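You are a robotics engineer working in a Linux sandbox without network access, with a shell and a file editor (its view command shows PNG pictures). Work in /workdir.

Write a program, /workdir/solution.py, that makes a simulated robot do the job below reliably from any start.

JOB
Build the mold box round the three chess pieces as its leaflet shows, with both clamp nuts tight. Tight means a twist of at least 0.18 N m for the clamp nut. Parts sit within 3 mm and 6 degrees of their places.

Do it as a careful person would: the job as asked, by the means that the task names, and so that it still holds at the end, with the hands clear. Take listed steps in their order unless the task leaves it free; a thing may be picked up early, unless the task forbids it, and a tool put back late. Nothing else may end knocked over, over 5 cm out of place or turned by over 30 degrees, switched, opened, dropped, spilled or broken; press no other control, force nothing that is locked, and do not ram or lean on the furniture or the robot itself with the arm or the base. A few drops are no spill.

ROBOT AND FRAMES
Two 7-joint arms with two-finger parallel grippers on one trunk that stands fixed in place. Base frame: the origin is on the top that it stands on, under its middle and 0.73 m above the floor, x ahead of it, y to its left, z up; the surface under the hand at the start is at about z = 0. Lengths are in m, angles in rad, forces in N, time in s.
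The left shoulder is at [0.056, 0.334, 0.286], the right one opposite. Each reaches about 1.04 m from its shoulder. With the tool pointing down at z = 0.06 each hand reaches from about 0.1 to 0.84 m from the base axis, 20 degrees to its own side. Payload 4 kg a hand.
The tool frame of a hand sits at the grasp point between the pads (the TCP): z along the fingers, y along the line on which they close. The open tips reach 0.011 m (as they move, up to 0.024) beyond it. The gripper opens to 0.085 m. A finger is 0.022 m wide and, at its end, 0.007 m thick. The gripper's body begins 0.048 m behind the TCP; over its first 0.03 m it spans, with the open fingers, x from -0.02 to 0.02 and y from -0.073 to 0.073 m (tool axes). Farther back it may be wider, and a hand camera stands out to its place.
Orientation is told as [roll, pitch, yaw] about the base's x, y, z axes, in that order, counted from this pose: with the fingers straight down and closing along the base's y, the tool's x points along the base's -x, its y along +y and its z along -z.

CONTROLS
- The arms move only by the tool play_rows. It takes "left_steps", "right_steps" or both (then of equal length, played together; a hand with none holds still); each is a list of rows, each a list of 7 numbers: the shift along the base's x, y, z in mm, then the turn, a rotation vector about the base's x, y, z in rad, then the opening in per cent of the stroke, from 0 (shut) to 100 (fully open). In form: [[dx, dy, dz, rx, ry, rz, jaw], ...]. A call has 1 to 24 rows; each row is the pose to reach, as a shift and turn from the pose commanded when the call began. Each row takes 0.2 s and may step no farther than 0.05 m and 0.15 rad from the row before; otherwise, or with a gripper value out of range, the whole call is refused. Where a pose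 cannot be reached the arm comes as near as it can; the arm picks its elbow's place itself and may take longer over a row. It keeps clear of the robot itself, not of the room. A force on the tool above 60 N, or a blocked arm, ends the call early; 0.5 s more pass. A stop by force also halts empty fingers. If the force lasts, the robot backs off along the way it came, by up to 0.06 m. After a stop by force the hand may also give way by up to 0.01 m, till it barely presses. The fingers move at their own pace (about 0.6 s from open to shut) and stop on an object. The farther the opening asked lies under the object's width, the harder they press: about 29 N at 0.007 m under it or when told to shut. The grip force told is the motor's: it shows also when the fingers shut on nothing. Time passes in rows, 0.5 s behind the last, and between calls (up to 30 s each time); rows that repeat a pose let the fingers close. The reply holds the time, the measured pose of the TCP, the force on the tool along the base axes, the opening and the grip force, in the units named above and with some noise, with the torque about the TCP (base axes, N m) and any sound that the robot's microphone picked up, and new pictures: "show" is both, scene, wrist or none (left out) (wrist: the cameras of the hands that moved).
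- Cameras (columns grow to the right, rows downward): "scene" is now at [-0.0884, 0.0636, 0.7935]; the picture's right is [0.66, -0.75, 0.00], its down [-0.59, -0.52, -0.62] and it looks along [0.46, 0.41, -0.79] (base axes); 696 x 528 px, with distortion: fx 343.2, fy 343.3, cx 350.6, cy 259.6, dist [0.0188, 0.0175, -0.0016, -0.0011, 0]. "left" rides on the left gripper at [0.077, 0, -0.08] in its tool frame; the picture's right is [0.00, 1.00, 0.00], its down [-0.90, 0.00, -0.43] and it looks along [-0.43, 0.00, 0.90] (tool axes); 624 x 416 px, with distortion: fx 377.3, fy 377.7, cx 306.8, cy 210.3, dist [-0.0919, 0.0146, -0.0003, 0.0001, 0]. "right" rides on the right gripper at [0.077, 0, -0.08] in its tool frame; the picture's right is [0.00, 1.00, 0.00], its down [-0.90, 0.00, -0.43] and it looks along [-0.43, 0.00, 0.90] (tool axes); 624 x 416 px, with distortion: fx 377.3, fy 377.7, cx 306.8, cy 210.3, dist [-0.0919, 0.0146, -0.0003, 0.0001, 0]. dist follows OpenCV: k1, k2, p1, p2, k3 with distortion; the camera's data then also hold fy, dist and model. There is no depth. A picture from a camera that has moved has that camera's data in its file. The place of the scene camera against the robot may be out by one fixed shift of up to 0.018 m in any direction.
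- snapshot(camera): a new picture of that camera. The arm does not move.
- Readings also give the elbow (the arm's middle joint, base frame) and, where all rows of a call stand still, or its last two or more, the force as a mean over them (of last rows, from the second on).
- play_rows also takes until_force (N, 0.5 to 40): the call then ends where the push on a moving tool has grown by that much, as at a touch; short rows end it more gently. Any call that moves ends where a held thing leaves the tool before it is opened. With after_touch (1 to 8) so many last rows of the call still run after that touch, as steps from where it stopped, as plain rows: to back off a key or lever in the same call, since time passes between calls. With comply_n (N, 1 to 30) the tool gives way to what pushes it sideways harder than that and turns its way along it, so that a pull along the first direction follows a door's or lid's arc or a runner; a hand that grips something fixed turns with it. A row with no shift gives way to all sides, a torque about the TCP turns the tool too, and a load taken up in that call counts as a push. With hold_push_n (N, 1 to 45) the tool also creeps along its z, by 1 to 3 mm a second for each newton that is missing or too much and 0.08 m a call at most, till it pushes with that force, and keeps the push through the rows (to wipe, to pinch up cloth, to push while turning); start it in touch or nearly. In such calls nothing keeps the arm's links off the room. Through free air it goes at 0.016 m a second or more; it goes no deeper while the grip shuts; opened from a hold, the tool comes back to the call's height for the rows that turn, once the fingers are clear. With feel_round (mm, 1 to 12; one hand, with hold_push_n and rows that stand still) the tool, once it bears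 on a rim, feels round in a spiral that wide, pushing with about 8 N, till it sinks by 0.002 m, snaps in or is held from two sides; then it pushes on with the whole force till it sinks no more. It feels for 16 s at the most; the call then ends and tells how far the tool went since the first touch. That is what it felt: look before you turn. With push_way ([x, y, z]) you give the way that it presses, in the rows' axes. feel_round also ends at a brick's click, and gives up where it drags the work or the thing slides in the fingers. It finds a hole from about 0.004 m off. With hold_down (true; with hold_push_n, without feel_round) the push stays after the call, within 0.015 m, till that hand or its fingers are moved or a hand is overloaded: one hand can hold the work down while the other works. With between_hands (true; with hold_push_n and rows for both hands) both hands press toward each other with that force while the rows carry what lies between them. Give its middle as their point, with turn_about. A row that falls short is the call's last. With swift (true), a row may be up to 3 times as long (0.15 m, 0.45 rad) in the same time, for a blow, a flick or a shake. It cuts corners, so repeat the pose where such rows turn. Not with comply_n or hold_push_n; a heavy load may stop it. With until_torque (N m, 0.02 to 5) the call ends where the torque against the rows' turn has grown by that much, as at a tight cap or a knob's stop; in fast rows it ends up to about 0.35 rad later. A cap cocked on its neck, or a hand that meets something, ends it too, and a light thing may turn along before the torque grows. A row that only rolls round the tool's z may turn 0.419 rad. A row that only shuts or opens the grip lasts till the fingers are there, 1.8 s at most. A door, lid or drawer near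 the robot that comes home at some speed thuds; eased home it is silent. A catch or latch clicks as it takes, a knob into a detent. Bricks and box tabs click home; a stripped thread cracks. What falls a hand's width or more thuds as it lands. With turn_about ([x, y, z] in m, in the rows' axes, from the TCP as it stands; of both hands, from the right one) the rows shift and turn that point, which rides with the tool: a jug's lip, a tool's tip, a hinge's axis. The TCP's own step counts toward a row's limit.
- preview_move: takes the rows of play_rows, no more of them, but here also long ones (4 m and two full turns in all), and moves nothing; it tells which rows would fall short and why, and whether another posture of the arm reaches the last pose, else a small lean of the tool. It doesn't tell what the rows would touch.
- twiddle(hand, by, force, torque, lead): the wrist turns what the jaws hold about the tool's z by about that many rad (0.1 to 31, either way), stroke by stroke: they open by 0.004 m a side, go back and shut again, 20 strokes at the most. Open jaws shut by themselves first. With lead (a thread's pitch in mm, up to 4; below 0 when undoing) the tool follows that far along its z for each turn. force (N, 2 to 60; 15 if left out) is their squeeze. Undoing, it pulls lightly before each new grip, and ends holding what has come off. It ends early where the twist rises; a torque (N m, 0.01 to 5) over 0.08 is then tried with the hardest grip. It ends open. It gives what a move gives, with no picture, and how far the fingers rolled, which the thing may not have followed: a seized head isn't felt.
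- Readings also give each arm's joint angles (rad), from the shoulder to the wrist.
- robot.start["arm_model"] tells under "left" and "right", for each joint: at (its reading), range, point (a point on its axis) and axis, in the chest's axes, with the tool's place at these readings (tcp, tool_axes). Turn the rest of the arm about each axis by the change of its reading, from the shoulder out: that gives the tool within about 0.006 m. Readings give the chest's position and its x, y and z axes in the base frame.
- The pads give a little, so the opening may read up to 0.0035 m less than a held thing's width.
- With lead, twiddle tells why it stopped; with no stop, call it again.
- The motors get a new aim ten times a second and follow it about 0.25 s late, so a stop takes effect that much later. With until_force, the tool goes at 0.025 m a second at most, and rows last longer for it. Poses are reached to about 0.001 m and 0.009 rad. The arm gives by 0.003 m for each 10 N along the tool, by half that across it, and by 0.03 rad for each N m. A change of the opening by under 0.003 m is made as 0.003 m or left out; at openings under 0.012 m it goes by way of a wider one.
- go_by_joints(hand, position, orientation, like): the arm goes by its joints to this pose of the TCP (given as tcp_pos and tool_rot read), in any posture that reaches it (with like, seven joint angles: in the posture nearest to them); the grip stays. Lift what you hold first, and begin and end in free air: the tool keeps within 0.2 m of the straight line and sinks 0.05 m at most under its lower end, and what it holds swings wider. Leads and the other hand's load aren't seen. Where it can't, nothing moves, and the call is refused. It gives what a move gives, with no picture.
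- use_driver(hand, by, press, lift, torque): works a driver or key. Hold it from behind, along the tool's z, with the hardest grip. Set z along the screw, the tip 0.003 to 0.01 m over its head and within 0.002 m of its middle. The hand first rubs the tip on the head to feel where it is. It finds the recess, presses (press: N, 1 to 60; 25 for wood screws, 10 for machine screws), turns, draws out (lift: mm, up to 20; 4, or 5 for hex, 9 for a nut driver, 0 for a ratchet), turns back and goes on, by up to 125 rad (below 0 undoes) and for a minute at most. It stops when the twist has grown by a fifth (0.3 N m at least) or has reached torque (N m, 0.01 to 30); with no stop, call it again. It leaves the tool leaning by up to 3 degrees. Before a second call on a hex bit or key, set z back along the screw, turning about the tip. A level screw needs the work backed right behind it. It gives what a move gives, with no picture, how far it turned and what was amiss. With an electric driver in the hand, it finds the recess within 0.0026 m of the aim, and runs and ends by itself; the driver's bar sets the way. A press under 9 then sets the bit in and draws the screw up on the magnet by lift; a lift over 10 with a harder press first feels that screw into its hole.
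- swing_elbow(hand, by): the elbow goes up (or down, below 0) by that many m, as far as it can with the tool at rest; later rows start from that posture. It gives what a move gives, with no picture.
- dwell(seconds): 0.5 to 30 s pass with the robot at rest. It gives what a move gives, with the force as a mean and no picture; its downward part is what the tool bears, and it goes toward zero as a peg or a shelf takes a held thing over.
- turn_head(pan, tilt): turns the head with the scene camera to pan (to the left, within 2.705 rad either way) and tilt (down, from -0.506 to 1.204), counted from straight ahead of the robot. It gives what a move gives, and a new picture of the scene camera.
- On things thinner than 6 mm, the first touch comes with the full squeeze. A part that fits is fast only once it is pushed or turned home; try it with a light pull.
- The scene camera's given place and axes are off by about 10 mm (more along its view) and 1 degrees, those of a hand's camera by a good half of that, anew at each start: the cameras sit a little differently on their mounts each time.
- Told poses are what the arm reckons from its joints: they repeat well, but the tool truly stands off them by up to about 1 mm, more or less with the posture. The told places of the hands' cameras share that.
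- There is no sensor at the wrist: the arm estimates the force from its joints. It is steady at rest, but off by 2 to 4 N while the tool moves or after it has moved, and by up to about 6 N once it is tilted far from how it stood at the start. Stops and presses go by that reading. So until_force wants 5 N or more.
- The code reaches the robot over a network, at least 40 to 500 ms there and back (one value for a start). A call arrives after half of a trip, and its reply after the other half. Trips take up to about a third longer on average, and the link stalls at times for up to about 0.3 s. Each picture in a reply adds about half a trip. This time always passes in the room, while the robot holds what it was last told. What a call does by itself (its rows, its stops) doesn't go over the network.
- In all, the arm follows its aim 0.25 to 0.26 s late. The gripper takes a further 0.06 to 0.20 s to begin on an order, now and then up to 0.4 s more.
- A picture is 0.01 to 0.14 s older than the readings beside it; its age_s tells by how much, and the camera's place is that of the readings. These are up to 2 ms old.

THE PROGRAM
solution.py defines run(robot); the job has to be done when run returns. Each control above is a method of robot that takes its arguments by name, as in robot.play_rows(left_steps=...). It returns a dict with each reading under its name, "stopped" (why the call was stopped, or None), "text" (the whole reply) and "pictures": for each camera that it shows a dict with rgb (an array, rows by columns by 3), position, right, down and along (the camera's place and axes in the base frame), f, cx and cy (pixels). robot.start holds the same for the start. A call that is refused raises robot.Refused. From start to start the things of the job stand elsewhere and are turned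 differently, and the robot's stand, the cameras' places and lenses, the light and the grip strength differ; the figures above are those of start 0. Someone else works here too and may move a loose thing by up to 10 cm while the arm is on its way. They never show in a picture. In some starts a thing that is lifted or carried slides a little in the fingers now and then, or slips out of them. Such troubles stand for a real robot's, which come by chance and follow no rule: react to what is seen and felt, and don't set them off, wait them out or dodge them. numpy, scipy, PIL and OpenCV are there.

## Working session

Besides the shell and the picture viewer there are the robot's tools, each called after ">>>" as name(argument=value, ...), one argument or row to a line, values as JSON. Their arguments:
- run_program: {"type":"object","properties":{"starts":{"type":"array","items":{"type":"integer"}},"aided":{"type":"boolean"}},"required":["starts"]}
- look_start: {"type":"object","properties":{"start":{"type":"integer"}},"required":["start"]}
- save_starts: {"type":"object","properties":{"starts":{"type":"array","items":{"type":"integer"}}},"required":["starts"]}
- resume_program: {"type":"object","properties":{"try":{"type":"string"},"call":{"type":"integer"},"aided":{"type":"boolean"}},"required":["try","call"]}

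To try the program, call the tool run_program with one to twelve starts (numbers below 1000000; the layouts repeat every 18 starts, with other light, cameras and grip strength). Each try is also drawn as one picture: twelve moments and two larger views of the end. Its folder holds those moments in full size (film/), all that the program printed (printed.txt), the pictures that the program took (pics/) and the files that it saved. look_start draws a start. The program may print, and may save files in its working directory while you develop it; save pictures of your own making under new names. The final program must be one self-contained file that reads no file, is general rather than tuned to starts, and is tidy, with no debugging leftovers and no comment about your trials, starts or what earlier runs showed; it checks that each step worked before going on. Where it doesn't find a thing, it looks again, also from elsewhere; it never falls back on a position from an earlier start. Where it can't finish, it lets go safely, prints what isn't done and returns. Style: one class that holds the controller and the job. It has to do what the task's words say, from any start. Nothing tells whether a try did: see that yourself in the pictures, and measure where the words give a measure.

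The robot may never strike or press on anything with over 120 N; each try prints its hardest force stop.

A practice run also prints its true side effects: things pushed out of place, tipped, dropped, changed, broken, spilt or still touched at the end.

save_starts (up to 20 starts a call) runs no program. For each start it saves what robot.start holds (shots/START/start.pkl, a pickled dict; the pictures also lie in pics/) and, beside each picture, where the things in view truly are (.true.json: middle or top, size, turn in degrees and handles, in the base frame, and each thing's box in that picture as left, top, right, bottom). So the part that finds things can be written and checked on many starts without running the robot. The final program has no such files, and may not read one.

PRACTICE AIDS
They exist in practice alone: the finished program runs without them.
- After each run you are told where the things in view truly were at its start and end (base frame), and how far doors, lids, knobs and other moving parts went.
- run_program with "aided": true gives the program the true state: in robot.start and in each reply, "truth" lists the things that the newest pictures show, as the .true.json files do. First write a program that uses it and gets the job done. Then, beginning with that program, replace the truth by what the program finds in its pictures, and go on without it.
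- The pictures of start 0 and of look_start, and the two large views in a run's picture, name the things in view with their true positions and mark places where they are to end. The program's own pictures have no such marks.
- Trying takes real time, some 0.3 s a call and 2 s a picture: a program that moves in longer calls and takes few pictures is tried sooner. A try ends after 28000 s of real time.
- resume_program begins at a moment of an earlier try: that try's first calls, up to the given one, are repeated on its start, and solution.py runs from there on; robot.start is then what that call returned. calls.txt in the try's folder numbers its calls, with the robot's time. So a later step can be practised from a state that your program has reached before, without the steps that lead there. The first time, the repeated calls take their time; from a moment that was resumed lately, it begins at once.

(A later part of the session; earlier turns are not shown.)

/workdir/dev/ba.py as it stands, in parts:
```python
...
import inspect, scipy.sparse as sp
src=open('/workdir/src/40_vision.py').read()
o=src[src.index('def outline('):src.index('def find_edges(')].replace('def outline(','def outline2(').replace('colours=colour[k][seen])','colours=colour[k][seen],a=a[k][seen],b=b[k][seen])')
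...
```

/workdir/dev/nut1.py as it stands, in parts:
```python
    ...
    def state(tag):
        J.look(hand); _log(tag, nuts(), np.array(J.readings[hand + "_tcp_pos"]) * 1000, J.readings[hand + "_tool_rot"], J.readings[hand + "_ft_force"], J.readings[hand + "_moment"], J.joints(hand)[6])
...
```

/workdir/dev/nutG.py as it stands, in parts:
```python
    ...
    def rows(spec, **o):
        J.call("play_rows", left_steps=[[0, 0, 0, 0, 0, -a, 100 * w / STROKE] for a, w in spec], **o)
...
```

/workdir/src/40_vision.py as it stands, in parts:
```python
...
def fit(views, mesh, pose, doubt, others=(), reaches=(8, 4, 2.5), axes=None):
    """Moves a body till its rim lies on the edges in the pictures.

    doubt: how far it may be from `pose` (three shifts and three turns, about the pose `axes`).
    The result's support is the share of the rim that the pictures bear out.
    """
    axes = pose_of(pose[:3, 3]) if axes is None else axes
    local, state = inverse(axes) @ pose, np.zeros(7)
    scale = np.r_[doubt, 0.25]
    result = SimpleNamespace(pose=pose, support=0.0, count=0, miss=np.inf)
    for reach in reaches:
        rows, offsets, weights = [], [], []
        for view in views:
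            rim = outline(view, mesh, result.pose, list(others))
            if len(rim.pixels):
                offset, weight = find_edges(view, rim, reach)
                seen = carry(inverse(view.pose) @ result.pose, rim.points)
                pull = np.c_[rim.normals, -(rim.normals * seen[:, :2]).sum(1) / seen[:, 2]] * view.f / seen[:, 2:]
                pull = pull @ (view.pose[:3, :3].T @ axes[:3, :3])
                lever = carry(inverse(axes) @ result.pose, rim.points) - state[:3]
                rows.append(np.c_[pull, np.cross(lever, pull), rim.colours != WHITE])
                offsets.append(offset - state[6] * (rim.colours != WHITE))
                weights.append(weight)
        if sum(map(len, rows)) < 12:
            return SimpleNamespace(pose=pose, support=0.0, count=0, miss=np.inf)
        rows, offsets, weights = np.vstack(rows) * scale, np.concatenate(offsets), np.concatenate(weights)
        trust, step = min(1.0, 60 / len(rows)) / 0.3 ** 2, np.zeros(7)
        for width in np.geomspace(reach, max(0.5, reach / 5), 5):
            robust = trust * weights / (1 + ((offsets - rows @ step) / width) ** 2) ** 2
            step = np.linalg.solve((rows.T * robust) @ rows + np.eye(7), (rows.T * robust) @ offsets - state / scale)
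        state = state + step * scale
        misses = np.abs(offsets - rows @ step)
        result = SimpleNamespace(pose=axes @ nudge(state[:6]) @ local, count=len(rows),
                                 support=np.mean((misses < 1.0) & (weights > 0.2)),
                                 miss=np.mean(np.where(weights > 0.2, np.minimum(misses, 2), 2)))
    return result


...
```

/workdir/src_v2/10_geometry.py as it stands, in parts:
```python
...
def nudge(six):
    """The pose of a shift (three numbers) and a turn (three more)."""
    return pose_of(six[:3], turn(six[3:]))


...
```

```bash
cd /workdir && sed -n 481,921p src/50_class.py; cat dev/hook.py; cat dev/build.sh
```

```text
                result = fit([view], KINDS["rack"].mesh, start, doubt, self.bodies(holder))
                parts = [wall for name in PARTS[ORANGE] for wall in self.loose(name) if not wall.astray]
            if result.support > 0.55 and result.count >= count:
                shift = levelled(result.pose, 0) @ inverse(holder.pose)
                for thing in [holder] + parts:
                    thing.pose = shift @ thing.pose
                return True
        return False

    def watch_base(self, views):
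        """Adds a picture of the whole base to some views; the base is searched for if it has been moved."""
        for distance in (0.3, 0.36, 0.42):
            view = self.look_at(self.base.pose[:3, 3], distance, unlike=views)
            if view is not None:
                views.append(view)
                if self.track(self.base, view) or self.track(self.base, view, levelled(self.find_base(view).pose, 0)):
                    return view
        raise RuntimeError("the mold base was not found")

    def sits(self, seat, view):
        """Whether a picture shows a seat's part in place, or None where too little of it is in sight."""
        part, others = seat.part, self.bodies(seat.part)
        if "wall" in seat.kind:
            return shows_wall(view, part, others)
        result = fit([view], KINDS[seat.kind].face, part.pose, doubt_of(1.5, 0.5, 0.5, 1.5), others, (6, 3, 2.5))
        if result.count < 40:
            return None
        return bool(result.support > 0.45 and apart(result.pose, part.pose) < 0.0025)

    def inspect(self):
        """Looks at the parts on the base; a seat whose part is plainly not in it is free again."""
        seats, views = [seat for seat in self.seats if seat.part], []
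        verdicts = [[] for _ in seats]
        for _ in range(3):
            view = self.watch_base(views)
            for seat, said in zip(seats, verdicts):
                said.append(True in said or self.sits(seat, view))
            if all(True in said or False not in said for said in verdicts):
                return
        for seat, said in zip(seats, verdicts):
            if True not in said and said.count(False) >= 2:
                print(f"a {seat.kind} is not in its seat")
                self.forget(seat.part)
                seat.part, self.tight = None, False

    # ---- Planning ----

    def hover_over(self, kind, pose, grasp, width):
        """The tool's pose over a grasp, high enough for the part to clear everything."""
        low = min(lowest(pose @ grasp, gripper_boxes(width)), height_of(kind, pose)[0])
        return shifted(pose @ grasp, UP * (self.flight() - low))

    def handling(self, hand, kind, pose, grasp, width, cloud):
        """The strain of holding a part at a pose in this grasp and of the way up from there, and the posture."""
        opening = min(width + kind.room, STROKE)
        cost, joints = self.strain(hand, pose @ grasp, opening, cloud)
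        if cost < np.inf:
            cost = max(cost, self.strain(hand, self.hover_over(kind, pose, grasp, width), opening, cloud)[0])
        return cost, joints

    def mistrust(self, hand, pose):
        """How like a grasp is to those that went wrong."""
        return sum(np.exp(4 * np.trace(pose[:3, :3].T @ other[:3, :3]) - 12) for used, other in self.failed
                   if used == hand and apart(pose, other) < 0.02)

    def plan(self, parts, places, gone=(), enough=0.0):
        """The easiest way to take one of the parts to one of the places, or None; a cost under `enough` will do."""
        kind, grasps = KINDS[parts[0].kind], grasps_of(parts[0].kind)
        ways = [(place, place.pose @ way) for place in places for way in kind.turns]
        leans = np.array([leans_of(grasps, place.holder.pose @ way, 0, 0.01 if place.stop else MOST_LEAN, 0.1)
                          for place, way in ways])
        picks, memo, best = [], {}, SimpleNamespace(cost=np.inf)
        for part, hand in product(parts, self.mounts):
            floor = height_of(kind, part.pose)[0] if part.astray else 0
            costs, cloud = leans_of(grasps, part.pose, floor, MOST_LEAN, 0.7) + grasps.poor, self.cloud(hand, [part, *gone])
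            bounds = costs + leans.min(0) + 0.4
            picks += [(bounds[k], costs[k], hand, part, cloud, k) for k in np.flatnonzero(bounds < np.inf)]
        for bound, cost, hand, part, cloud, k in sorted(picks, key=lambda pick: pick[0]):
            if best.cost <= max(bound, enough):
                break
            grasp, width = grasps.poses[k], grasps.widths[k]
            strain, joints = self.handling(hand, kind, part.pose, grasp, width, cloud)
            if strain == np.inf:
                continue
            cost += strain + self.effort(hand, joints) + self.mistrust(hand, part.pose @ grasp)
            for w in np.argsort(leans[:, k]):
                if cost + leans[w, k] + 0.2 >= best.cost:
                    break
                place, way = ways[w]
                key = hand, id(part), ((place.holder.pose @ way @ grasp).round(3) + 0.0).tobytes()
                if key not in memo:
                    memo[key] = self.handling(hand, kind, place.holder.pose @ way, grasp, width, cloud)
                strain, posture = memo[key]
                total = cost + leans[w, k] + strain + (0.04 * np.abs(posture - joints).max() if strain < np.inf else 0)
                if total < best.cost:
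                    best = SimpleNamespace(cost=total, hand=hand, part=part, grasp=grasp, width=width, place=place, way=way)
        return best if best.cost < np.inf else None

    def plan_for(self, parts, seats):
        """A plan to take a part to a seat, or else to a stop from where it can be brought nearer to one."""
        name, goals = parts[0].kind, list(seats)
        plan = self.plan(parts, seats) if "wall" in name or not parts[0].astray else None
        gone = parts if len(parts) == 1 else []
        for stance in KINDS[name].stances if plan is None else ():
            stops = [stop for stop in self.stops(name, stance, gone)
                     if self.plan([thing_of(name, pose_at(stop), stop.astray)], goals, gone, 9)]
            plan = self.plan(parts, stops) if stops else None
            if plan:
                break
            goals += stops
        return plan

    def stops(self, name, stance, gone):
        """Free places where a part can be put down in a stance: a wall on edge in the rack, all else on the table."""
        kind, racks, upright = KINDS[name], self.known("rack"), stance[2, 2] > 0.9
        if "wall" in name and abs(stance[2, 1]) < 0.5:
            places, cloud = [place for rack in racks for place in rack_places(rack, name, stance)], self.cloud(None, gone + racks)
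        else:
            cloud = self.cloud(None, gone)
            yaws = [0] if upright and len(kind.turns) == ROUND else np.arange(6) * np.pi / 3
            places = [place_of(name, self.table, resting(kind, turn((0, 0, yaw)) @ stance, (*spot, 0)), astray=not upright)
                      for spot in self.free_spots(cloud) for yaw in yaws]
        return [place for place in places if box_gap(pose_at(place), kind.box, cloud) > 0.008]

    def free_spots(self, cloud):
        """A few points of the table among the kit's things that have room round them and are easy to reach."""
        grid = np.dstack(np.meshgrid(*map(np.arange, self.area.min(0), self.area.max(0), (0.015, 0.015)))).reshape(-1, 2)
        grid = grid[Delaunay(self.area).find_simplex(grid) >= 0]
        room = KDTree(cloud[cloud[:, 2] < 0.15, :2]).query(grid)[0]
        reach = np.abs([np.linalg.norm(grid - arm.shoulder[:2], axis=1) - 0.45 for arm in self.arms.values()])
        costs, spots = np.where(room > 0.03, reach.min(0) + 0.3 * reach.max(0) - 5 * room.clip(0, 0.08), np.inf), []
        while len(spots) < 6 and costs.min() < np.inf:
            spots.append(grid[costs.argmin()])
            costs[np.linalg.norm(grid - spots[-1], axis=1) < 0.07] = np.inf
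        return spots

    # ---- Handling ----

    def measure(self, part, view):
        """Brings a part's pose up to date from close by; tells whether it is sure."""
        if part.astray:
            part.sure = shows_part(view, part, self.bodies(part))
        elif part.kind == "frame":
            result = fit([view], *body_of(part), doubt_of(4, 2, 3, 3), self.bodies(part), axes=part.pose)
            part.sure = result.support > 0.6
            if part.sure:
                part.pose = grounded(KINDS["frame"], result.pose)
        elif "wall" in part.kind:
            part.sure = self.track(self.known("rack")[0], view)
        self.notice(view)
        part.doubts += not part.sure
        if part.doubts >= 3:
            self.forget(part)
        return part.sure and any(thing is part for thing in self.things)

    def approach(self, seats):
        """Hovers over a part for one of the seats; returns the plan once a close look bears it out, else None."""
        name, kind = seats[0].kind, KINDS[seats[0].kind]
        parts = [part for part in self.loose(name) if part.astray][:1] or self.loose(name)
        plan = self.plan_for(parts, seats)
        if plan is None:
            for part in parts:
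                self.forget(part)
            raise RuntimeError(f"there is no way to take the {name}")
        for _ in range(4):
            part, hand = plan.part, plan.hand
            self.jaws[hand] = min(plan.width + kind.room, STROKE)
            self.travel(hand, self.hover_over(kind, part.pose, plan.grasp, plan.width))
            tried = hand, part.pose @ plan.grasp
            if not self.measure(part, self.look(hand)) or part.kind != name:
                self.failed.append(tried)
                return None
            plan = self.plan([part], seats if any(plan.place is seat for seat in seats) else [plan.place])
            if plan is None:
                return None
            step = step_between(self.tool(hand), self.hover_over(kind, part.pose, plan.grasp, plan.width))
            if plan.hand == hand and np.linalg.norm(step[:3]) < 0.02 and np.linalg.norm(step[3:]) < 0.3:
                return plan
        return None

    def check_load(self, hand):
        if self.load and self.width(hand) < self.load.width - 0.0042:
            name, self.load = self.load.kind, None
            self.last_seen[name] = self.tool(hand)[:3, 3] * [1, 1, 0]
            raise RuntimeError(f"the {name} slipped out of the fingers")

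    def reach_round(self, hand, part, grasp):
        """Lets the open fingers down round a part."""
        goal = part.pose @ grasp
        self.descend(hand, goal)
        if np.linalg.norm(self.tool(hand)[:3, 3] - goal[:3, 3]) > 0.0035:
            raise RuntimeError(f"the fingers did not get round the {part.kind}")

    def grip(self, plan):
        """Comes down between the pads' planes, looks once more and shuts the fingers on a part."""
        hand, part, kind = plan.hand, plan.part, KINDS[plan.part.kind]
        goal = part.pose @ plan.grasp
        way = UP - goal[2, 1] * goal[:3, 1]
        clear = height_of(kind, part.pose)[1] + 0.012 - lowest(goal, gripper_boxes(plan.width))
        self.jaws[hand] = min(plan.width + kind.room, STROKE)
        self.move(hand, self.hover_over(kind, part.pose, plan.grasp, plan.width))
        self.descend(hand, shifted(goal, way * clear / way[2]), 0.01)
        if not shows_part(self.look(hand), part, self.bodies(part)):
            raise RuntimeError(f"the {part.kind} is not where it was")
        self.reach_round(hand, part, plan.grasp)
        self.set_jaws(hand, 0)
        if not -0.0042 < self.width(hand) - plan.width < 0.002:
            raise RuntimeError(f"the fingers did not close on the {part.kind}")

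    def pick(self, plan):
        """Takes a part up. One that can't be taken is forgotten, so that it is looked for anew."""
        hand, part = plan.hand, plan.part
        self.failed.append((hand, part.pose @ plan.grasp))
        try:
            self.grip(plan)
        finally:
            self.forget(part)
        self.failed.pop()
        holder, depth = self.table, 0.0
        if "wall" in part.kind and not part.astray:
            holder, depth = self.known("rack")[0], (RACK_TOP - RACK_FLOOR) / 1000
        part.home = place_of(part.kind, holder, inverse(holder.pose) @ part.pose, depth, astray=part.astray)
        part.grip = part.taken = inverse(self.tool(hand)) @ part.pose
        self.load, part.width = part, plan.width
        self.rise(hand)
        self.check_load(hand)

    def feel_grip(self, hand, view):
        """Brings the load's pose in the fingers up to date; it is taken to have slid only where that is plain."""
        part, tool = self.load, self.tool(hand)
        face, others, pads = face_of(part), self.bodies(part), tool @ pose_of((0, 0, 0.018))
        result = fit([view], face, tool @ part.taken, np.array([1.5, 0.8, 0.4, 2, 3, 2]) / 1000, others, axes=tool)
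        if part.width > 0.01 and result.miss > 0.3:
            slid = min((fit([view], face, pads @ nudge([0, 0, slide, 0, swing, 0]) @ inverse(pads) @ tool @ part.taken,
                            np.array([2, 0.8, 3, 4, 80, 4]) / 1000, others, (10, 5, 2.5), pads)
                        for slide, swing in product((0.002, 0.007, 0.012), (0, -0.14, 0.14))), key=lambda fitted: fitted.miss)
            if slid.count >= 60 and slid.support > 0.5 and slid.miss < result.miss - 0.11:
                result, part.taken = slid, inverse(tool) @ slid.pose
        if result.support > 0.5:
            part.grip = inverse(tool) @ result.pose
        return result

    def insert(self, hand, place, way):
        """Lets the load down into a seat or a slot, from right above it."""
        part, holder, high = self.load, place.holder, self.tool(hand)[2, 3]

        def goal(height, aside=0.0):
            across = pose_at(place)[:3, 1] * aside
            return shifted(holder.pose @ way, UP * height + across) @ inverse(part.grip)

        def seated():
            self.check_load(hand)
            short, run = self.tool(hand)[2, 3] - goal(place.stop)[2, 3], place.depth - place.stop
            return short < min(run / 2, max(0.005, run / 4))

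        for aside in (0, 0, 0) if holder is self.base else (0, 0.0015, -0.0015, 0.003, -0.003):
            for height in (place.depth + 0.012, place.depth + 0.004):
                view = self.look(hand)
                if not self.track(holder, view) and holder is self.base and height > place.depth + 0.01:
                    self.watch_base([])
                    self.travel(hand, shifted(goal(0), UP * (high - goal(0)[2, 3])))
                    view = self.look(hand)
                    self.track(holder, view)
                self.feel_grip(hand, view)
                self.descend(hand, goal(height, aside), 0.01)
                self.check_load(hand)
            self.descend(hand, goal(place.stop - 0.0015, aside), 0.003)
            if not seated() and holder is self.base:
                self.play(hand, [self.tool(hand)] * 2, hold_push_n=TOUCH, feel_round=3, push_way=[0, 0, -1])
< truncated lines 270-291 >
...part, pose = self.load, place.holder.pose @ way
        self.travel(hand, self.hover_over(KINDS[part.kind], pose, inverse(part.grip), part.width))
        if place.depth:
            self.insert(hand, place, way)
        else:
            self.lower(hand, pose @ inverse(part.grip))
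        if place.stop:
            self.roll(hand, 0.5 * np.sign(self.joints(hand)[6] or 1), hold_push_n=6)
        self.release(hand, pose_at(place))
        if place.holder is self.base:
            place.part = part
        part.astray = place.astray or (part.astray and place.holder is not self.base)

    def let_go(self):
        """Frees the working hand. A part that is still in it goes back, or at least down where the hand is."""
        hand = self.active
        try:
            if self.load:
                self.deliver(hand, self.load.home, self.load.home.pose)
        except RuntimeError as trouble:
            print(trouble)
        if self.load:
            part = self.load
            self.lower(hand, shifted(self.tool(hand), -UP * (self.headroom(hand, self.tool(hand)) + self.flight())))
            self.release(hand, self.tool(hand) @ part.grip)
            part.astray = True
        if hand:
            if self.jaws[hand] == 0:
                self.set_jaws(hand, self.width(hand) + 0.014)
            self.rise(hand)

    # ---- The clamp nuts ----

    def roll(self, hand, angle, **options):
        tool, count = self.tool(hand), int(abs(angle) / 0.3) + 1
        self.play(hand, [tool @ flat_pose(0, 0, 0, angle * (k + 1) / count) for k in range(count)], **options)

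    def twiddle(self, hand, turns, torque):
        """Turns the nut between the fingers by so many turns, or till it takes a torque; tells whether it did."""
        left, way = 2 * np.pi * abs(turns), np.sign(turns)
        for _ in range(int(abs(turns)) + 2):
            reply = self.call("twiddle", hand=hand, by=float(way * min(left, 12.5)), force=150 * torque,
                              torque=torque, lead=float(way * PITCH))
            self.jaws[hand], left = self.width(hand), left - abs(reply["fingers rolled"])
            if reply["stopped"] and "twist" not in reply["stopped"]:
                raise RuntimeError(f"the nut could not be turned: {reply['stopped']}")
            if reply["stopped"] or left < 0.3:
                break
        return bool(reply["stopped"])

    def take_nut(self, seat):
        """Brings open fingers round a nut on its stud; returns the hand."""
        kind = KINDS["nut"]
        plan = self.plan([seat.part], [seat])
        if not plan:
            raise RuntimeError("there is no way to the nut")
        self.jaws[plan.hand] = plan.width + 0.012
        for _ in range(3):
            self.travel(plan.hand, self.hover_over(kind, seat.part.pose, plan.grasp, plan.width))
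            if self.track(self.base, self.look(plan.hand)):
                self.move(plan.hand, shifted(seat.part.pose @ plan.grasp, UP * 0.022))
                self.reach_round(plan.hand, seat.part, plan.grasp)
                return plan.hand
            self.watch_base([])
        raise RuntimeError("the mold box could not be made out over the nut")

    def screw_down(self, seat, torque, back=0.0):
        """Turns a nut till it takes a torque, and then back by some turns."""
        hand = self.take_nut(seat)
        if not self.twiddle(hand, 9, torque):
            raise RuntimeError("the nut does not get tight")
        if back:
            self.twiddle(hand, -back, torque)
        self.rise(hand)

    def clamp(self):
        """Tightens the nuts in turn; a single one would lever the frame up over the nearer wall."""
        first, second = self.seats[-2:]
        self.screw_down(second, SNUG, 0.4)
        for seat in (first, second, first):
            self.screw_down(seat, TIGHT)
        self.tight = True

    # ---- The steps ----

    def fill(self, seats):
        """Brings a part to one of the seats, which are all of one kind, or one stop nearer to them."""
        plan = self.approach(seats)
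        if plan is None:
            return
        hand, place = plan.hand, plan.place
        self.pick(plan)
        self.deliver(hand, place, plan.way)
        if place.stop:
            self.twiddle(hand, 5, SNUG)
        self.rise(hand)
        if place.part:
            view = self.look(hand)
            if not (self.track(self.base, view) and self.sits(place, view)):
                self.inspect()

    def advance(self):
        """Does the next thing that the job needs; tells whether there was one."""
        free = [seat for seat in self.seats if seat.part is None]
        unsure = [part for part in self.things if part.astray and not part.sure]
        if not self.mounts:
            self.get_bearings()
        elif not len(self.area):
            self.survey()
        elif self.upset:
            self.let_go()
            self.inspect()
        elif unsure:
            self.examine([unsure[0].kind], np.tile(middle_of(unsure[0]), (64, 1)), unsure[0])
        elif free and self.missing(free[0].kind):
            self.seek(free[0].kind)
        elif free:
            self.fill([seat for seat in free if seat.kind == free[0].kind])
        elif not self.tight:
            self.clamp()
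            self.inspect()
        else:
            return False
        self.upset = False
        return True

    def run(self):
        troubles = []
        for _ in range(ROUNDS):
            try:
                if not self.advance():
                    break
            except (RuntimeError, ValueError, cv2.error) as trouble:
                print(trouble)
                troubles.append(str(trouble))
                self.upset = True
                if len(troubles) >= SETBACKS or troubles[-4:] == 4 * troubles[-1:]:
                    break
        try:
            self.let_go()
            if self.active:
                self.park(self.active)
        except RuntimeError as trouble:
            print(trouble)
        undone = [f"a {seat.kind} is not in place" for seat in self.seats if seat.part is None]
        undone += [] if self.tight else ["the clamp nuts are not tight"]
        print("Not done: " + "; ".join(undone) if undone else "The mold box is built and clamped.")


def run(robot):
    MoldBoxBuilder(robot).run()


# ======== DEV HOOK (not part of the final program) ========
import time as _time, traceback as _tb, pickle as _pickle
np.set_printoptions(precision=3, suppress=True, linewidth=200)
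_NAMES = {"base": "mold base", "rook": "resin rook", "bishop": "resin bishop", "pawn": "resin pawn", "post": "corner post",
          "frame": "top frame", "nut": "clamp nut", "long wall": "long wall", "short wall": "short wall", "leaflet": "leaflet"}
def _show(pose):
    return f'{np.round(pose[:3,3]*1000,1)} {np.round(np.degrees(Rotation.from_matrix(pose[:3,:3]).as_euler("xyz")),1)}'
_S = SimpleNamespace(job=None, n=0, truth={}, view=0, cpu=_time.process_time(), drawn=0, wall=_time.time())
def _log(*a):
    print(f'[{_S.n:3d} t{_S.job.readings["t"]:.0f} c{_time.process_time()-_S.cpu:.0f} w{_time.time()-_S.wall:.0f}]', *a, flush=True)
class _Robot:
    def __init__(s, r): s.r = r; s.start = r.start; s.Refused = r.Refused; s.note(r.start)
    def note(s, reply):
        if reply.get("truth"): _S.truth = reply["truth"]
    def __getattr__(s, name):
        def f(**k):
            _S.n += 1
            reply = getattr(s.r, name)(**k); s.note(reply)
            if name == "twiddle": _log("   tw", k["by"], reply.get("fingers rolled"), reply.get("strokes"))
            if name == "play_rows" and "feel_round" in k: _log("   feel", reply["text"][-200:].replace("\n", " | "))
            if reply.get("sound") or "sound" in reply.get("text", "") or "heard" in reply.get("text", ""): _log("   SOUND", reply.get("sound"), reply["text"][-160:].replace("\n", " | "))
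            if reply.get("stopped"):
                h = k.get("hand") or ("left" if "left_steps" in k else "right")
                _log("   stopped", name, reply["stopped"], reply.get(h + "_tcp_pos"), reply.get(h + "_ft_force"), reply.get(h + "_gripper_width"))
            return reply
        return f
def _err(thing, pose=None):
    pose = thing.pose if pose is None else pose
    if thing.kind not in _NAMES: return ""
    m = carry(pose, KINDS[thing.kind].middle)
    ts = [t for t in _S.truth if t["name"] == _NAMES.get(thing.kind)]
    if thing.kind == "leaflet": m = carry(pose, (0, 0.0965, 0.1325))
    if not ts: return ""
    t = min(ts, key=lambda t: np.linalg.norm(m - t["centre"]))
    return f'err {np.round((m - t["centre"]) * 1000, 1)} yaw {(np.degrees(yaw_of(pose)) - t["yaw"] + 180) % 360 - 180:.0f} tilt {t["tilt"]}'
def _draw(view, bodies, name, others=()):
    im = cv2.resize(np.clip(view.rgb[..., ::-1], 0, 255).astype("u1"), None, fx=1.5, fy=1.5, interpolation=cv2.INTER_CUBIC)
    for k, (m, p) in enumerate(bodies):
        for q in outline(view, m, p, list(others) + bodies[:k] + bodies[k+1:]).pixels:
            cv2.circle(im, tuple(np.round((q + 0.5) * 1.5 - 0.5).astype(int)), 1, (0, 0, 255), -1)
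    cv2.imwrite(f"d{_S.n:03d}_{name}.jpg", im)
def _wrap(name, after):
    old = getattr(MoldBoxBuilder, name)
    def new(self, *a, **k):
        t = _time.process_time(); r = old(self, *a, **k); _S.cpu += _time.process_time() - _time.process_time()
        after(self, r, *a, **k); return r
    setattr(MoldBoxBuilder, name, new)
def _things(self, *a, **k):
    for t in self.things: _log("  ", t.kind, _show(t.pose), t.sure, _err(t))
_wrap("get_bearings", lambda s, r: (_log("mounts", {h: _show(m) for h, m in s.mounts.items()}), _things(s)))
_wrap("survey", _things)
_wrap("find_base", lambda s, r, v: _log("find_base", v.camera, _show(r.pose), round(r.support, 2), r.count, round(r.miss, 2)))
_wrap("unwind", lambda s, r, h, *a: _log("unwind", h, np.round(s.joints(h), 2)))
_wrap("swing", lambda s, r, h, *a: r or _log("SWING refused", h, a))
_wrap("travel", lambda s, r, h, g: _log("travel", h, np.round(g[:3, 3], 3), np.round(tool_angles(g), 2), "J", np.round(s.joints(h), 2)))
def _say(p):
    if not p: return "NONE"
    a, b = p.part.pose @ p.grasp, p.place.holder.pose @ p.way @ p.grasp
    return f"{p.part.kind} {p.part.pose[:2, 3].round(3)} {p.cost:.2f} {p.hand} lean {np.degrees(np.arccos(-a[2,2])):.0f}/{np.degrees(np.arccos(-b[2,2])):.0f} w{p.width*1000:.0f} -> {p.place.holder.kind} {pose_at(p.place)[:3,3].round(3)} tilt {np.degrees(tilt_of(p.place.pose)):.0f}"
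_wrap("plan_for", lambda s, r, *a: _log("plan", _say(r)))
_wrap("approach", lambda s, r, *a: _log("approached", _say(r)))
_wrap("measure", lambda s, r, p, v: (_log("measure", p.kind, r, _show(p.pose), _err(p)), _draw(v, [body_of(p)], "measure", s.bodies(p))))
_wrap("pick", lambda s, r, p: _log("picked", p.part.kind, "width", s.width(p.hand), "grip", _show(p.part.grip)))
_wrap("feel_grip", lambda s, r, h, v: (_log("  grip", _show(s.load.grip), round(r.support, 2), r.count, round(r.miss, 2), "w", s.width(h), _err(s.load, r.pose)),
      _draw(v, [(face_of(s.load), r.pose)], "grip", s.bodies(s.load))))
_wrap("track", lambda s, r, h, *a: _log("  track", h.kind, r, _show(h.pose), _err(h)))
_wrap("insert", lambda s, r, h, p, w: _log("inserted", p.kind, p.holder.kind, s.readings[h + "_ft_force"]))
_wrap("fill", lambda s, r, seats: _AID and _log("filled", [(t["name"], np.round(1000 * carry(inverse(s.base.pose), t["centre"]), 1), t["tilt"], t["foot_top_z"]) for t in _S.truth if t["name"] == _NAMES[seats[0].kind]]))
def _tr(self, *names):
    return [(t["name"][-5:], np.round(1000 * carry(inverse(self.base.pose), t["centre"]), 1).tolist(), t["yaw"], t["tilt"]) for t in _S.truth if t["name"] in names]
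_wrap("sits", lambda s, r, seat, v: r or (_log("  sits", seat.kind, seat.pose[:2, 3], r), r is False and _draw(v, [(KINDS[seat.kind].face, seat.part.pose)], "sits_" + seat.kind[:4], s.bodies(seat.part))))
_wrap("inspect", lambda s, r: _log("inspected"))
_wrap("twiddle", lambda s, r, h, turns, torque: (_log("twiddle", h, turns, torque, r, _show(s.tool(h))), _AID and (s.call("snapshot", camera=h), _log("     ", _tr(s, "clamp nut", "top frame", "mold base")))))
_wrap("deliver", lambda s, r, h, p, w: _log("delivered", p.kind, p.holder.kind, _show(pose_at(p))))
_wrap("seek", lambda s, r, k: _log("sought", k))
_wrap("examine", lambda s, r, names, spots, *a: _log("examined", names, spots[16].round(3)))
_wrap("settle", lambda s, r, name, pose: _log("SETTLE", name, _show(pose), "astray" * s.things[-1].astray, _err(s.things[-1])))
_wrap("forget", lambda s, r, p: _log("  forget", p.kind, p.pose[:3, 3].round(3)))
def _dump(self, *a):
    state = {k: v for k, v in vars(self).items() if k not in ("robot", "overview", "album")}
    state["readings"] = {k: v for k, v in state["readings"].items() if k not in ("pictures", "truth")}
    _pickle.dump(state, open(f"state_{_S.n:03d}.pkl", "wb"))
_wrap("advance", _dump)
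_adv = MoldBoxBuilder.advance
def _advance(self):
    try: return _adv(self)
    except Exception as e:
        _log("TROUBLE", repr(e))
        if not isinstance(e, RuntimeError): _tb.print_exc(file=__import__("sys").stdout)
        raise
MoldBoxBuilder.advance = _advance
_oldshows = shows_part
def shows_part(view, part, others):
    before = part.pose; r = _oldshows(view, part, others)
    _log("  shows", part.kind, r, np.round(1000 * (part.pose - before)[:3, 3], 1), _err(part))
    if not r: _draw(view, [body_of(part)], "shows", others)
    return r
_AID = False
_RESUME = None
_look = MoldBoxBuilder.look
def _looked(self, camera, picture=None):
    view = _look(self, camera, picture)
    state = dict(n=_S.n, camera=camera, pose=view.pose, told=view.told, cast=np.median(self.casts[camera], axis=0), things=[dict(vars(t)) for t in self.things],
                 load=self.load and dict(vars(self.load)), tool=camera in HANDS and self.tool(camera), width=camera in HANDS and self.width(camera), truth=_S.truth)
    with open("looks.pkl", "ab") as f: _pickle.dump(state, f)
    return view
MoldBoxBuilder.look = _looked
def run(robot):
    global _AID
    print("wall", _time.strftime("%H:%M:%S"))
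    _AID = bool(robot.start.get("truth"))
    if _RESUME:
        import base64, zlib
        _S.job = MoldBoxBuilder.__new__(MoldBoxBuilder)
        vars(_S.job).update(_pickle.loads(zlib.decompress(base64.b64decode(_RESUME[1]))), robot=_Robot(robot), overview=[], album=[])
        _S.job.readings.update(robot.start); _S.n = _RESUME[0]
        if "_after_resume" in globals(): _after_resume(_S.job)
    else:
        _S.job = MoldBoxBuilder(_Robot(robot))
    try: _S.job.run()
    except Exception: _tb.print_exc(file=__import__("sys").stdout)
    _log("end")
    print(("." * 99 + "\n") * 0 + " " * 2500 + "end")
#!/bin/bash
cd /workdir; cat src/*.py > solution.py; for h in "$@"; do cat dev/$h >> solution.py; done; python3 -c "import ast;ast.parse(open('solution.py').read())"
```

```bash
cd /workdir && sed -n 745,775p src/50_class.py; cat dev/lib.py; cat dev/resume.py; cat dev/nutG.py; ls runs
```

```text
                self.descend(hand, goal(height, aside), 0.01)
                self.check_load(hand)
            self.descend(hand, goal(place.stop - 0.0015, aside), 0.003)
            if not seated() and holder is self.base:
                self.play(hand, [self.tool(hand)] * 2, hold_push_n=TOUCH, feel_round=3, push_way=[0, 0, -1])
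                self.descend(hand, self.at_height(hand, goal(place.stop - 0.0015)[2, 3]), 0.003)
            if seated():
                return
            self.move(hand, self.at_height(hand, high), 0.012)
            self.check_load(hand)
        raise RuntimeError(f"the {part.kind} did not go into its place")

    def lower(self, hand, goal):
        """Lets the load down to a pose of the tool, or till it bears on something."""
        if self.descend(hand, shifted(goal, UP * 0.02), 0.01):
            self.descend(hand, shifted(goal, UP * -0.0015), 0.003)
        self.check_load(hand)

    def release(self, hand, pose):
        part, self.load = self.load, None
        part.pose, part.sure, part.seen_from, part.doubts = pose, False, np.inf, 0
        self.things.append(part)
        self.set_jaws(hand, part.width + KINDS[part.kind].room * 0.7)

    def deliver(self, hand, place, way):
        """Carries the load to a place and lets go of it there. One that was astray is to be looked over."""
        part, pose = self.load, place.holder.pose @ way
        self.travel(hand, self.hover_over(KINDS[part.kind], pose, inverse(part.grip), part.width))
        if place.depth:
            self.insert(hand, place, way)
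        else:
import glob,json,pickle,sys,time
sys.path.insert(0,'/workdir/dev')
exec(''.join(open(f).read() for f in sorted(glob.glob('/workdir/src/*.py'))))
from sheet import sheet
np.set_printoptions(precision=4,suppress=True,linewidth=200)
def load_pic(path):
    p=json.load(open(path[:-4]+'.json')); p['rgb']=cv2.imread(path)[...,::-1].copy(); return p
def draw(view,bodies,others=(),scale=2,crop=False,size=400):
    os_=[outline(view,m,p,list(others)) for m,p in bodies]
    px=np.vstack([o.pixels for o in os_]+[np.zeros((0,2))])
    im=np.clip(view.rgb[...,::-1],0,255).astype('u1')
    if crop and len(px):
        c=(px.max(0)+px.min(0))/2; s=max(40,np.ptp(px,axis=0).max()*0.6); scale=size/2/s
        im=cv2.warpAffine(im,np.array([[scale,0,size/2-c[0]*scale],[0,scale,size/2-c[1]*scale]]),(size,size),flags=cv2.INTER_CUBIC); px=(px-c)*scale+size/2
    else:
        im=cv2.resize(im,None,fx=scale,fy=scale,interpolation=cv2.INTER_CUBIC); px=(px+0.5)*scale-0.5
    for p in px: cv2.circle(im,tuple(np.round(p).astype(int)),1 if scale>1.3 else 0,(0,0,255),-1)
    return im
def show(pose): return f'{np.round(pose[:3,3]*1000,1)} {np.round(np.degrees(Rotation.from_matrix(pose[:3,:3]).as_euler("xyz")),1)}'
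def load_view(path):
    p=load_pic(path); return view_of(p,colour_cast(p['rgb']))
def load_looks(run):
    """views with the job's state at each look of a run"""
    run=glob.glob(f'/workdir/runs/{run}*')[0]
    out=[]; f=open(f'{run}/looks.pkl','rb')
    pics={p[:-5]+'.png':json.load(open(p))['position'] for p in sorted(glob.glob(f'{run}/pics/*.json')) if 'true' not in p}
    used=set()
    while True:
        try: s=pickle.load(f)
        except EOFError: break
        c=[p for p,q in pics.items() if np.abs(np.array(q)-s['told'][:3,3]).max()<1e-6 and s['camera'] in p.split('/')[-1]]
        s['file']=([p for p in c if p not in used and '/000_' not in p] or c)[0]; used.add(s['file']); out.append(s)
    return out
def view_at(s):
    v=view_of(load_pic(s['file']),s['cast']); v.pose=s['pose']; v.camera=s['camera']; v.yaw=0
    assert np.abs(v.told-s['told']).max()<1e-3
    if s['camera'] in HANDS: v.fingers=[(finger_mesh(s['width']),s['tool'])]
    return v
def job_at(s,start=7):
    J=MoldBoxBuilder(SimpleNamespace(start=pickle.load(open(f'/workdir/shots/{start%18}/start.pkl','rb'))))
    J.things=[SimpleNamespace(**{'astray':False,'doubts':0,**t}) for t in s['things']]; b=J.known('base')
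    if b: J.base.pose=b[0].pose; J.things=[J.base]+all_but(J.things,b)
    J.mounts={h:np.eye(4) for h in HANDS}
    J.parked={h:np.vstack([rod(J.arms[h].shoulder,J.arms[h].shoulder+[0,0,0.4],0.07),rod(J.resting_pose(h,1.6*g,0.27,0)[:3,3]+[0,0,0.08],J.resting_pose(h,1.6*g,0.27,0)[:3,3]+[0,0,0.3],0.11)]) for h,g in zip(HANDS,(1,-1))}
    if b: J.area=np.vstack([carry(t.pose,KINDS[t.kind].mesh.points)[:,:2] for t in J.things if t.kind!='leaflet'])
    for seat in J.seats:
        seat.part=next((t for t in J.known(seat.kind) if np.linalg.norm(t.pose[:3,3]-pose_at(seat)[:3,3])<0.003),None)
    if s['camera'] in HANDS:
        h=s['camera']; J.active=h; J.load=s['load'] and SimpleNamespace(**{'astray':False,**s['load']})
        J.readings[h+'_tcp_pos']=s['tool'][:3,3]; J.readings[h+'_tool_rot']=tool_angles(s['tool']); J.readings[h+'_gripper_width']=s['width']
    return J
import sys,glob,base64,zlib
run,n=sys.argv[1],int(sys.argv[2])
d=glob.glob(f"/workdir/runs/{run}*")[0]
b=base64.b64encode(zlib.compress(open(f"{d}/state_{n:03d}.pkl","rb").read())).decode()
open("/workdir/dev/res.py","w").write(f"\n_RESUME = ({n}, {b!r})\n")
print(d,len(b))

def run(robot):
    global _AID
    _AID = True
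    J = _S.job = MoldBoxBuilder.__new__(MoldBoxBuilder)
    J.robot, J.readings, J.jaws, J.load = _Robot(robot), dict(robot.start), {"left": 0.038}, None
    h = "left"
    def rep(tag):
        r = J.call("snapshot", camera=h)
        _log(tag, "yaw", round(np.degrees(tool_angles(J.tool(h))[2]), 1), J.readings[h + "_tcp_pos"], "w", J.width(h),
             [(t["name"][-4:], t["centre"], t["yaw"]) for t in _S.truth if t["name"] in ("clamp nut", "mold base")])
    def roll(angle, step, **o):
        tool, n = J.tool(h), int(np.ceil(abs(angle) / step - 1e-6))
        return J.play(h, [tool @ flat_pose(0, 0, 0, angle * (k + 1) / n) for k in range(n)], **o)
    def rows(spec, **o):
        J.call("play_rows", left_steps=[[0, 0, 0, 0, 0, -a, 100 * w / STROKE] for a, w in spec], **o)
    J.call("twiddle", hand=h, by=12.5, force=20, torque=0.05, lead=1.0); rep("contact 0.05")
    J.jaws[h] = 0.036
    home = J.tool(h)
    def back(a):
        J.set_jaws(h, 0.036); J.move(h, home @ flat_pose(0, 0, 0, -a))
    for k in range(3):
        back(0.2); J.set_jaws(h, 0); roll(0.4, 0.1); J.set_jaws(h, 0.036); rep("slow")
    for k in range(4):
        back(0.5); rows([(0.25, 0.036), (0.5, 0), (0.75, 0), (1.0, 0)]); J.set_jaws(h, 0.036); rep("impact 36")
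    for k in range(4):
        back(0.6); J.set_jaws(h, 0.06); rows([(0.3, 0), (0.6, 0), (0.9, 0), (1.2, 0)]); J.set_jaws(h, 0.036); rep("impact 60")
    for tilt in (0.04, 0.08):
        back(0.2); J.set_jaws(h, 0)
        pivot = pose_of((0, 0, 0.019))
        cocked = J.tool(h) @ pivot @ nudge([0, 0, 0, tilt, 0, 0]) @ inverse(pivot)
        J.play(h, [cocked] * 2); rep(f"cocked {tilt} {J.readings[h + '_moment']} {J.readings[h + '_ft_force']}")
        axis = pose_of(carry(J.tool(h), (0, 0, 0.019)))
        J.play(h, [axis @ flat_pose(0, 0, 0, -a) @ inverse(axis) @ cocked for a in (0.1, 0.2, 0.3, 0.4)])
        J.set_jaws(h, 0.036); rep("rolled")
    for k in range(3):
        back(0.2); J.set_jaws(h, 0); rows([(0.4, 0)] * 2, swift=True); J.set_jaws(h, 0.036); rep("swift")
    print(" " * 2500 + "end")
002_start1
003_start7
004_start7
005_start7
006_start7
007_start7
008_start7
009_start7
010_start7
011_start7
012_start0
012_start6
013_start1
013_start15
013_start2
013_start3
013_start4
013_start5
014_start10
014_start11
014_start12
014_start13
014_start14
014_start7
014_start8
014_start9
015_start5
016_start5
017_start16
017_start17
017_start19
017_start20
017_start21
017_start23
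017_start24
017_start27
017_start31
017_start33
018_start16
019_start16
020_start16
021_start16
022_start16
023_start0
023_start1
023_start16
023_start2
023_start3
023_start5
023_start6
023_start7
024_start16
```

```bash
cd /workdir && cp -r src src_v2b && python3 - <<'E'
import re
p='src/40_vision.py'; s=open(p).read()
s=s.replace('''    The result's support is the share of the rim that the pictures bear out.
    """''','''    The result's support is the share of the rim that the pictures bear out; its firmness is
    that share among the edges that hold the body in the level direction where it is least.
    """''')
s=s.replace('''    result = SimpleNamespace(pose=pose, support=0.0, count=0, miss=np.inf)
    for reach in reaches:''','''    result = nothing = SimpleNamespace(pose=pose, support=0.0, firmness=0.0, count=0, miss=np.inf)
    for reach in reaches:''')
s=s.replace('''            return SimpleNamespace(pose=pose, support=0.0, count=0, miss=np.inf)
''','''            return nothing
''')
s=s.replace('''        result = SimpleNamespace(pose=axes @ nudge(state[:6]) @ local, count=len(rows),
                                 support=np.mean((misses < 1.0) & (weights > 0.2)),
''','''        borne, level = (misses < 1.0) & (weights > 0.2), rows[:, :2] / scale[:2]
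        shares = np.linalg.solve(level.T @ level + np.eye(2), level[borne].T @ level[borne])
        result = SimpleNamespace(pose=axes @ nudge(state[:6]) @ local, count=len(rows), support=borne.mean(),
                                 firmness=np.linalg.eigvals(shares).real.min(),
''')
open(p,'w').write(s)
E
grep -nE "wall|post|TROUBLE|stopped" runs/017_start21/printed.txt | grep -vE "travel|measure|shows|plan |forget" | cut -c1-230 | sed -n 25,90p
```

```text
159:[176 t461 c61 w470] approached post [0.146 0.316] 1.96 right lean 30/30 w20 -> table [0.287 0.2   0.   ] tilt 0
162:[182 t475 c61 w484] picked post width 0.02 grip [28.7  0.1 61.8] [180.  -30.  179.9]
164:[186 t487 c61 w499] delivered post table [286.7 200.1   0. ] [  0.   0. 120.]
165:[187 t490 c61 w501] filled [('corner post', array([280.5, -34. ,  35. ]), 0, [0.0, 0.069]), ('corner post', array([67.6, 35.3, 43. ]), 0, [0.008, 0.077]), ('corner post', array([-68.4,  35.5,  43. ]), 0, [0.008, 0.077]), ('cor
170:[193 t513 c66 w523] approached post [0.287 0.199] 1.56 left lean 0/0 w20 -> base [0.284 0.547 0.008] tilt 0
173:[199 t528 c66 w535] picked post width 0.02 grip [ 0.1  0.3 70. ] [-179.9    0.    89.9]
179:[206 t544 c67 w559] inserted post base [-0.8, -1.0, 5.9]
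180:[207 t545 c67 w561] delivered post base [283.9 547.1   8. ] [  0.    0.  -89.8]
182:[209 t547 c67 w564] filled [('corner post', array([-68.8, -36.2,  43. ]), 0, [0.008, 0.077]), ('corner post', array([67.4, 35.5, 43. ]), 0, [0.008, 0.077]), ('corner post', array([-68.6,  35.8,  43. ]), 0, [0.008, 0.077]), ('c
187:[212 t557 c73 w582] approached short wall [0.325 0.731] 1.49 left lean 0/0 w5 -> base [0.32  0.547 0.016] tilt 0
190:[215 t565 c73 w591] TROUBLE RuntimeError('the short wall is not where it was')
191:the short wall is not where it was
199:[228 t593 c75 w618] SETTLE short wall [325.5 734.3   3.7] [-0.3 -0.2  0.3] astray err [ 0.4 -0.5 -0.3] yaw 0 tilt 0
200:[228 t593 c75 w618] examined ['short wall'] [0.325 0.735 0.02 ]
201:[228 t593 c75 w618] sought short wall
206:[231 t605 c81 w635] approached short wall [0.325 0.735] 1.73 left lean 0/0 w5 -> base [0.32  0.547 0.016] tilt 0
209:[237 t620 c81 w649] picked short wall width 0.0048 grip [-0.1  0.3 72.4] [179.7  -0.1 179.7]
215:[243 t632 c81 w669] inserted short wall base [0.1, -1.2, 1.2]
216:[244 t634 c81 w671] delivered short wall base [320.1 548.   16. ] [0.  0.  0.1]
218:[246 t636 c81 w673] filled [('short wall', array([-66.9,   0.7,  47. ]), 0, [0.016, 0.078]), ('short wall', array([-174.9,    4.8,   35. ]), 0, [0.004, 0.066])]
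223:[248 t641 c86 w687] approached short wall [0.325 0.655] 1.79 left lean 0/0 w5 -> base [0.32  0.412 0.016] tilt 0
226:[254 t656 c86 w702] picked short wall width 0.0048 grip [-0.7  0.1 72.6] [179.9   0.1 179.8]
232:[260 t668 c87 w727] inserted short wall base [-1.2, 0.1, 0.9]
233:[261 t670 c87 w729] delivered short wall base [320.4 411.7  16. ] [0.  0.  0.1]
235:[263 t672 c87 w732] filled [('short wall', array([-67.1,   0.8,  47. ]), 0, [0.016, 0.078]), ('short wall', array([68.9,  0.7, 47. ]), 0, [0.016, 0.078])]
240:[265 t677 c89 w739] approached long wall [0.325 0.697] 0.94 left lean 0/0 w5 -> base [0.356 0.48  0.016] tilt 0
243:[271 t690 c89 w752] picked long wall width 0.0048 grip [ 0.1  0.5 68.9] [179.9  -0.1 179.8]
249:[277 t704 c89 w779] inserted long wall base [0.7, 0.3, 1.0]
250:[278 t705 c89 w782] delivered long wall base [356.4 479.7  16. ] [  0.    0.  -89.9]
252:[280 t707 c90 w785] filled [('long wall', array([ 0.4, 36.5, 47. ]), 0, [0.016, 0.078])]
257:[282 t712 c90 w790] approached long wall [0.325 0.775] 1.24 left lean 0/0 w5 -> base [0.285 0.479 0.016] tilt 0
260:[288 t725 c90 w802] picked long wall width 0.0048 grip [-0.2 -0.5 69.3] [180.   -0.  179.8]
266:[294 t738 c90 w830] inserted long wall base [0.9, -0.9, 2.7]
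267:[295 t740 c90 w834] delivered long wall base [284.3 479.1  16. ] [  0.    0.  -89.8]
269:[297 t742 c91 w839] filled [('long wall', array([  0.5, -35.1,  47. ]), 0, [0.016, 0.078]), ('long wall', array([ 0.5, 36.9, 47. ]), 0, [0.016, 0.078])]
298:[322 t800 c105 w918] TROUBLE RuntimeError('the mold base was not found')
312:[330 t822 c108 w941] TROUBLE RuntimeError('the mold base was not found')
326:[338 t844 c111 w963] TROUBLE RuntimeError('the mold base was not found')
340:[346 t866 c114 w985] TROUBLE RuntimeError('the mold base was not found')
```

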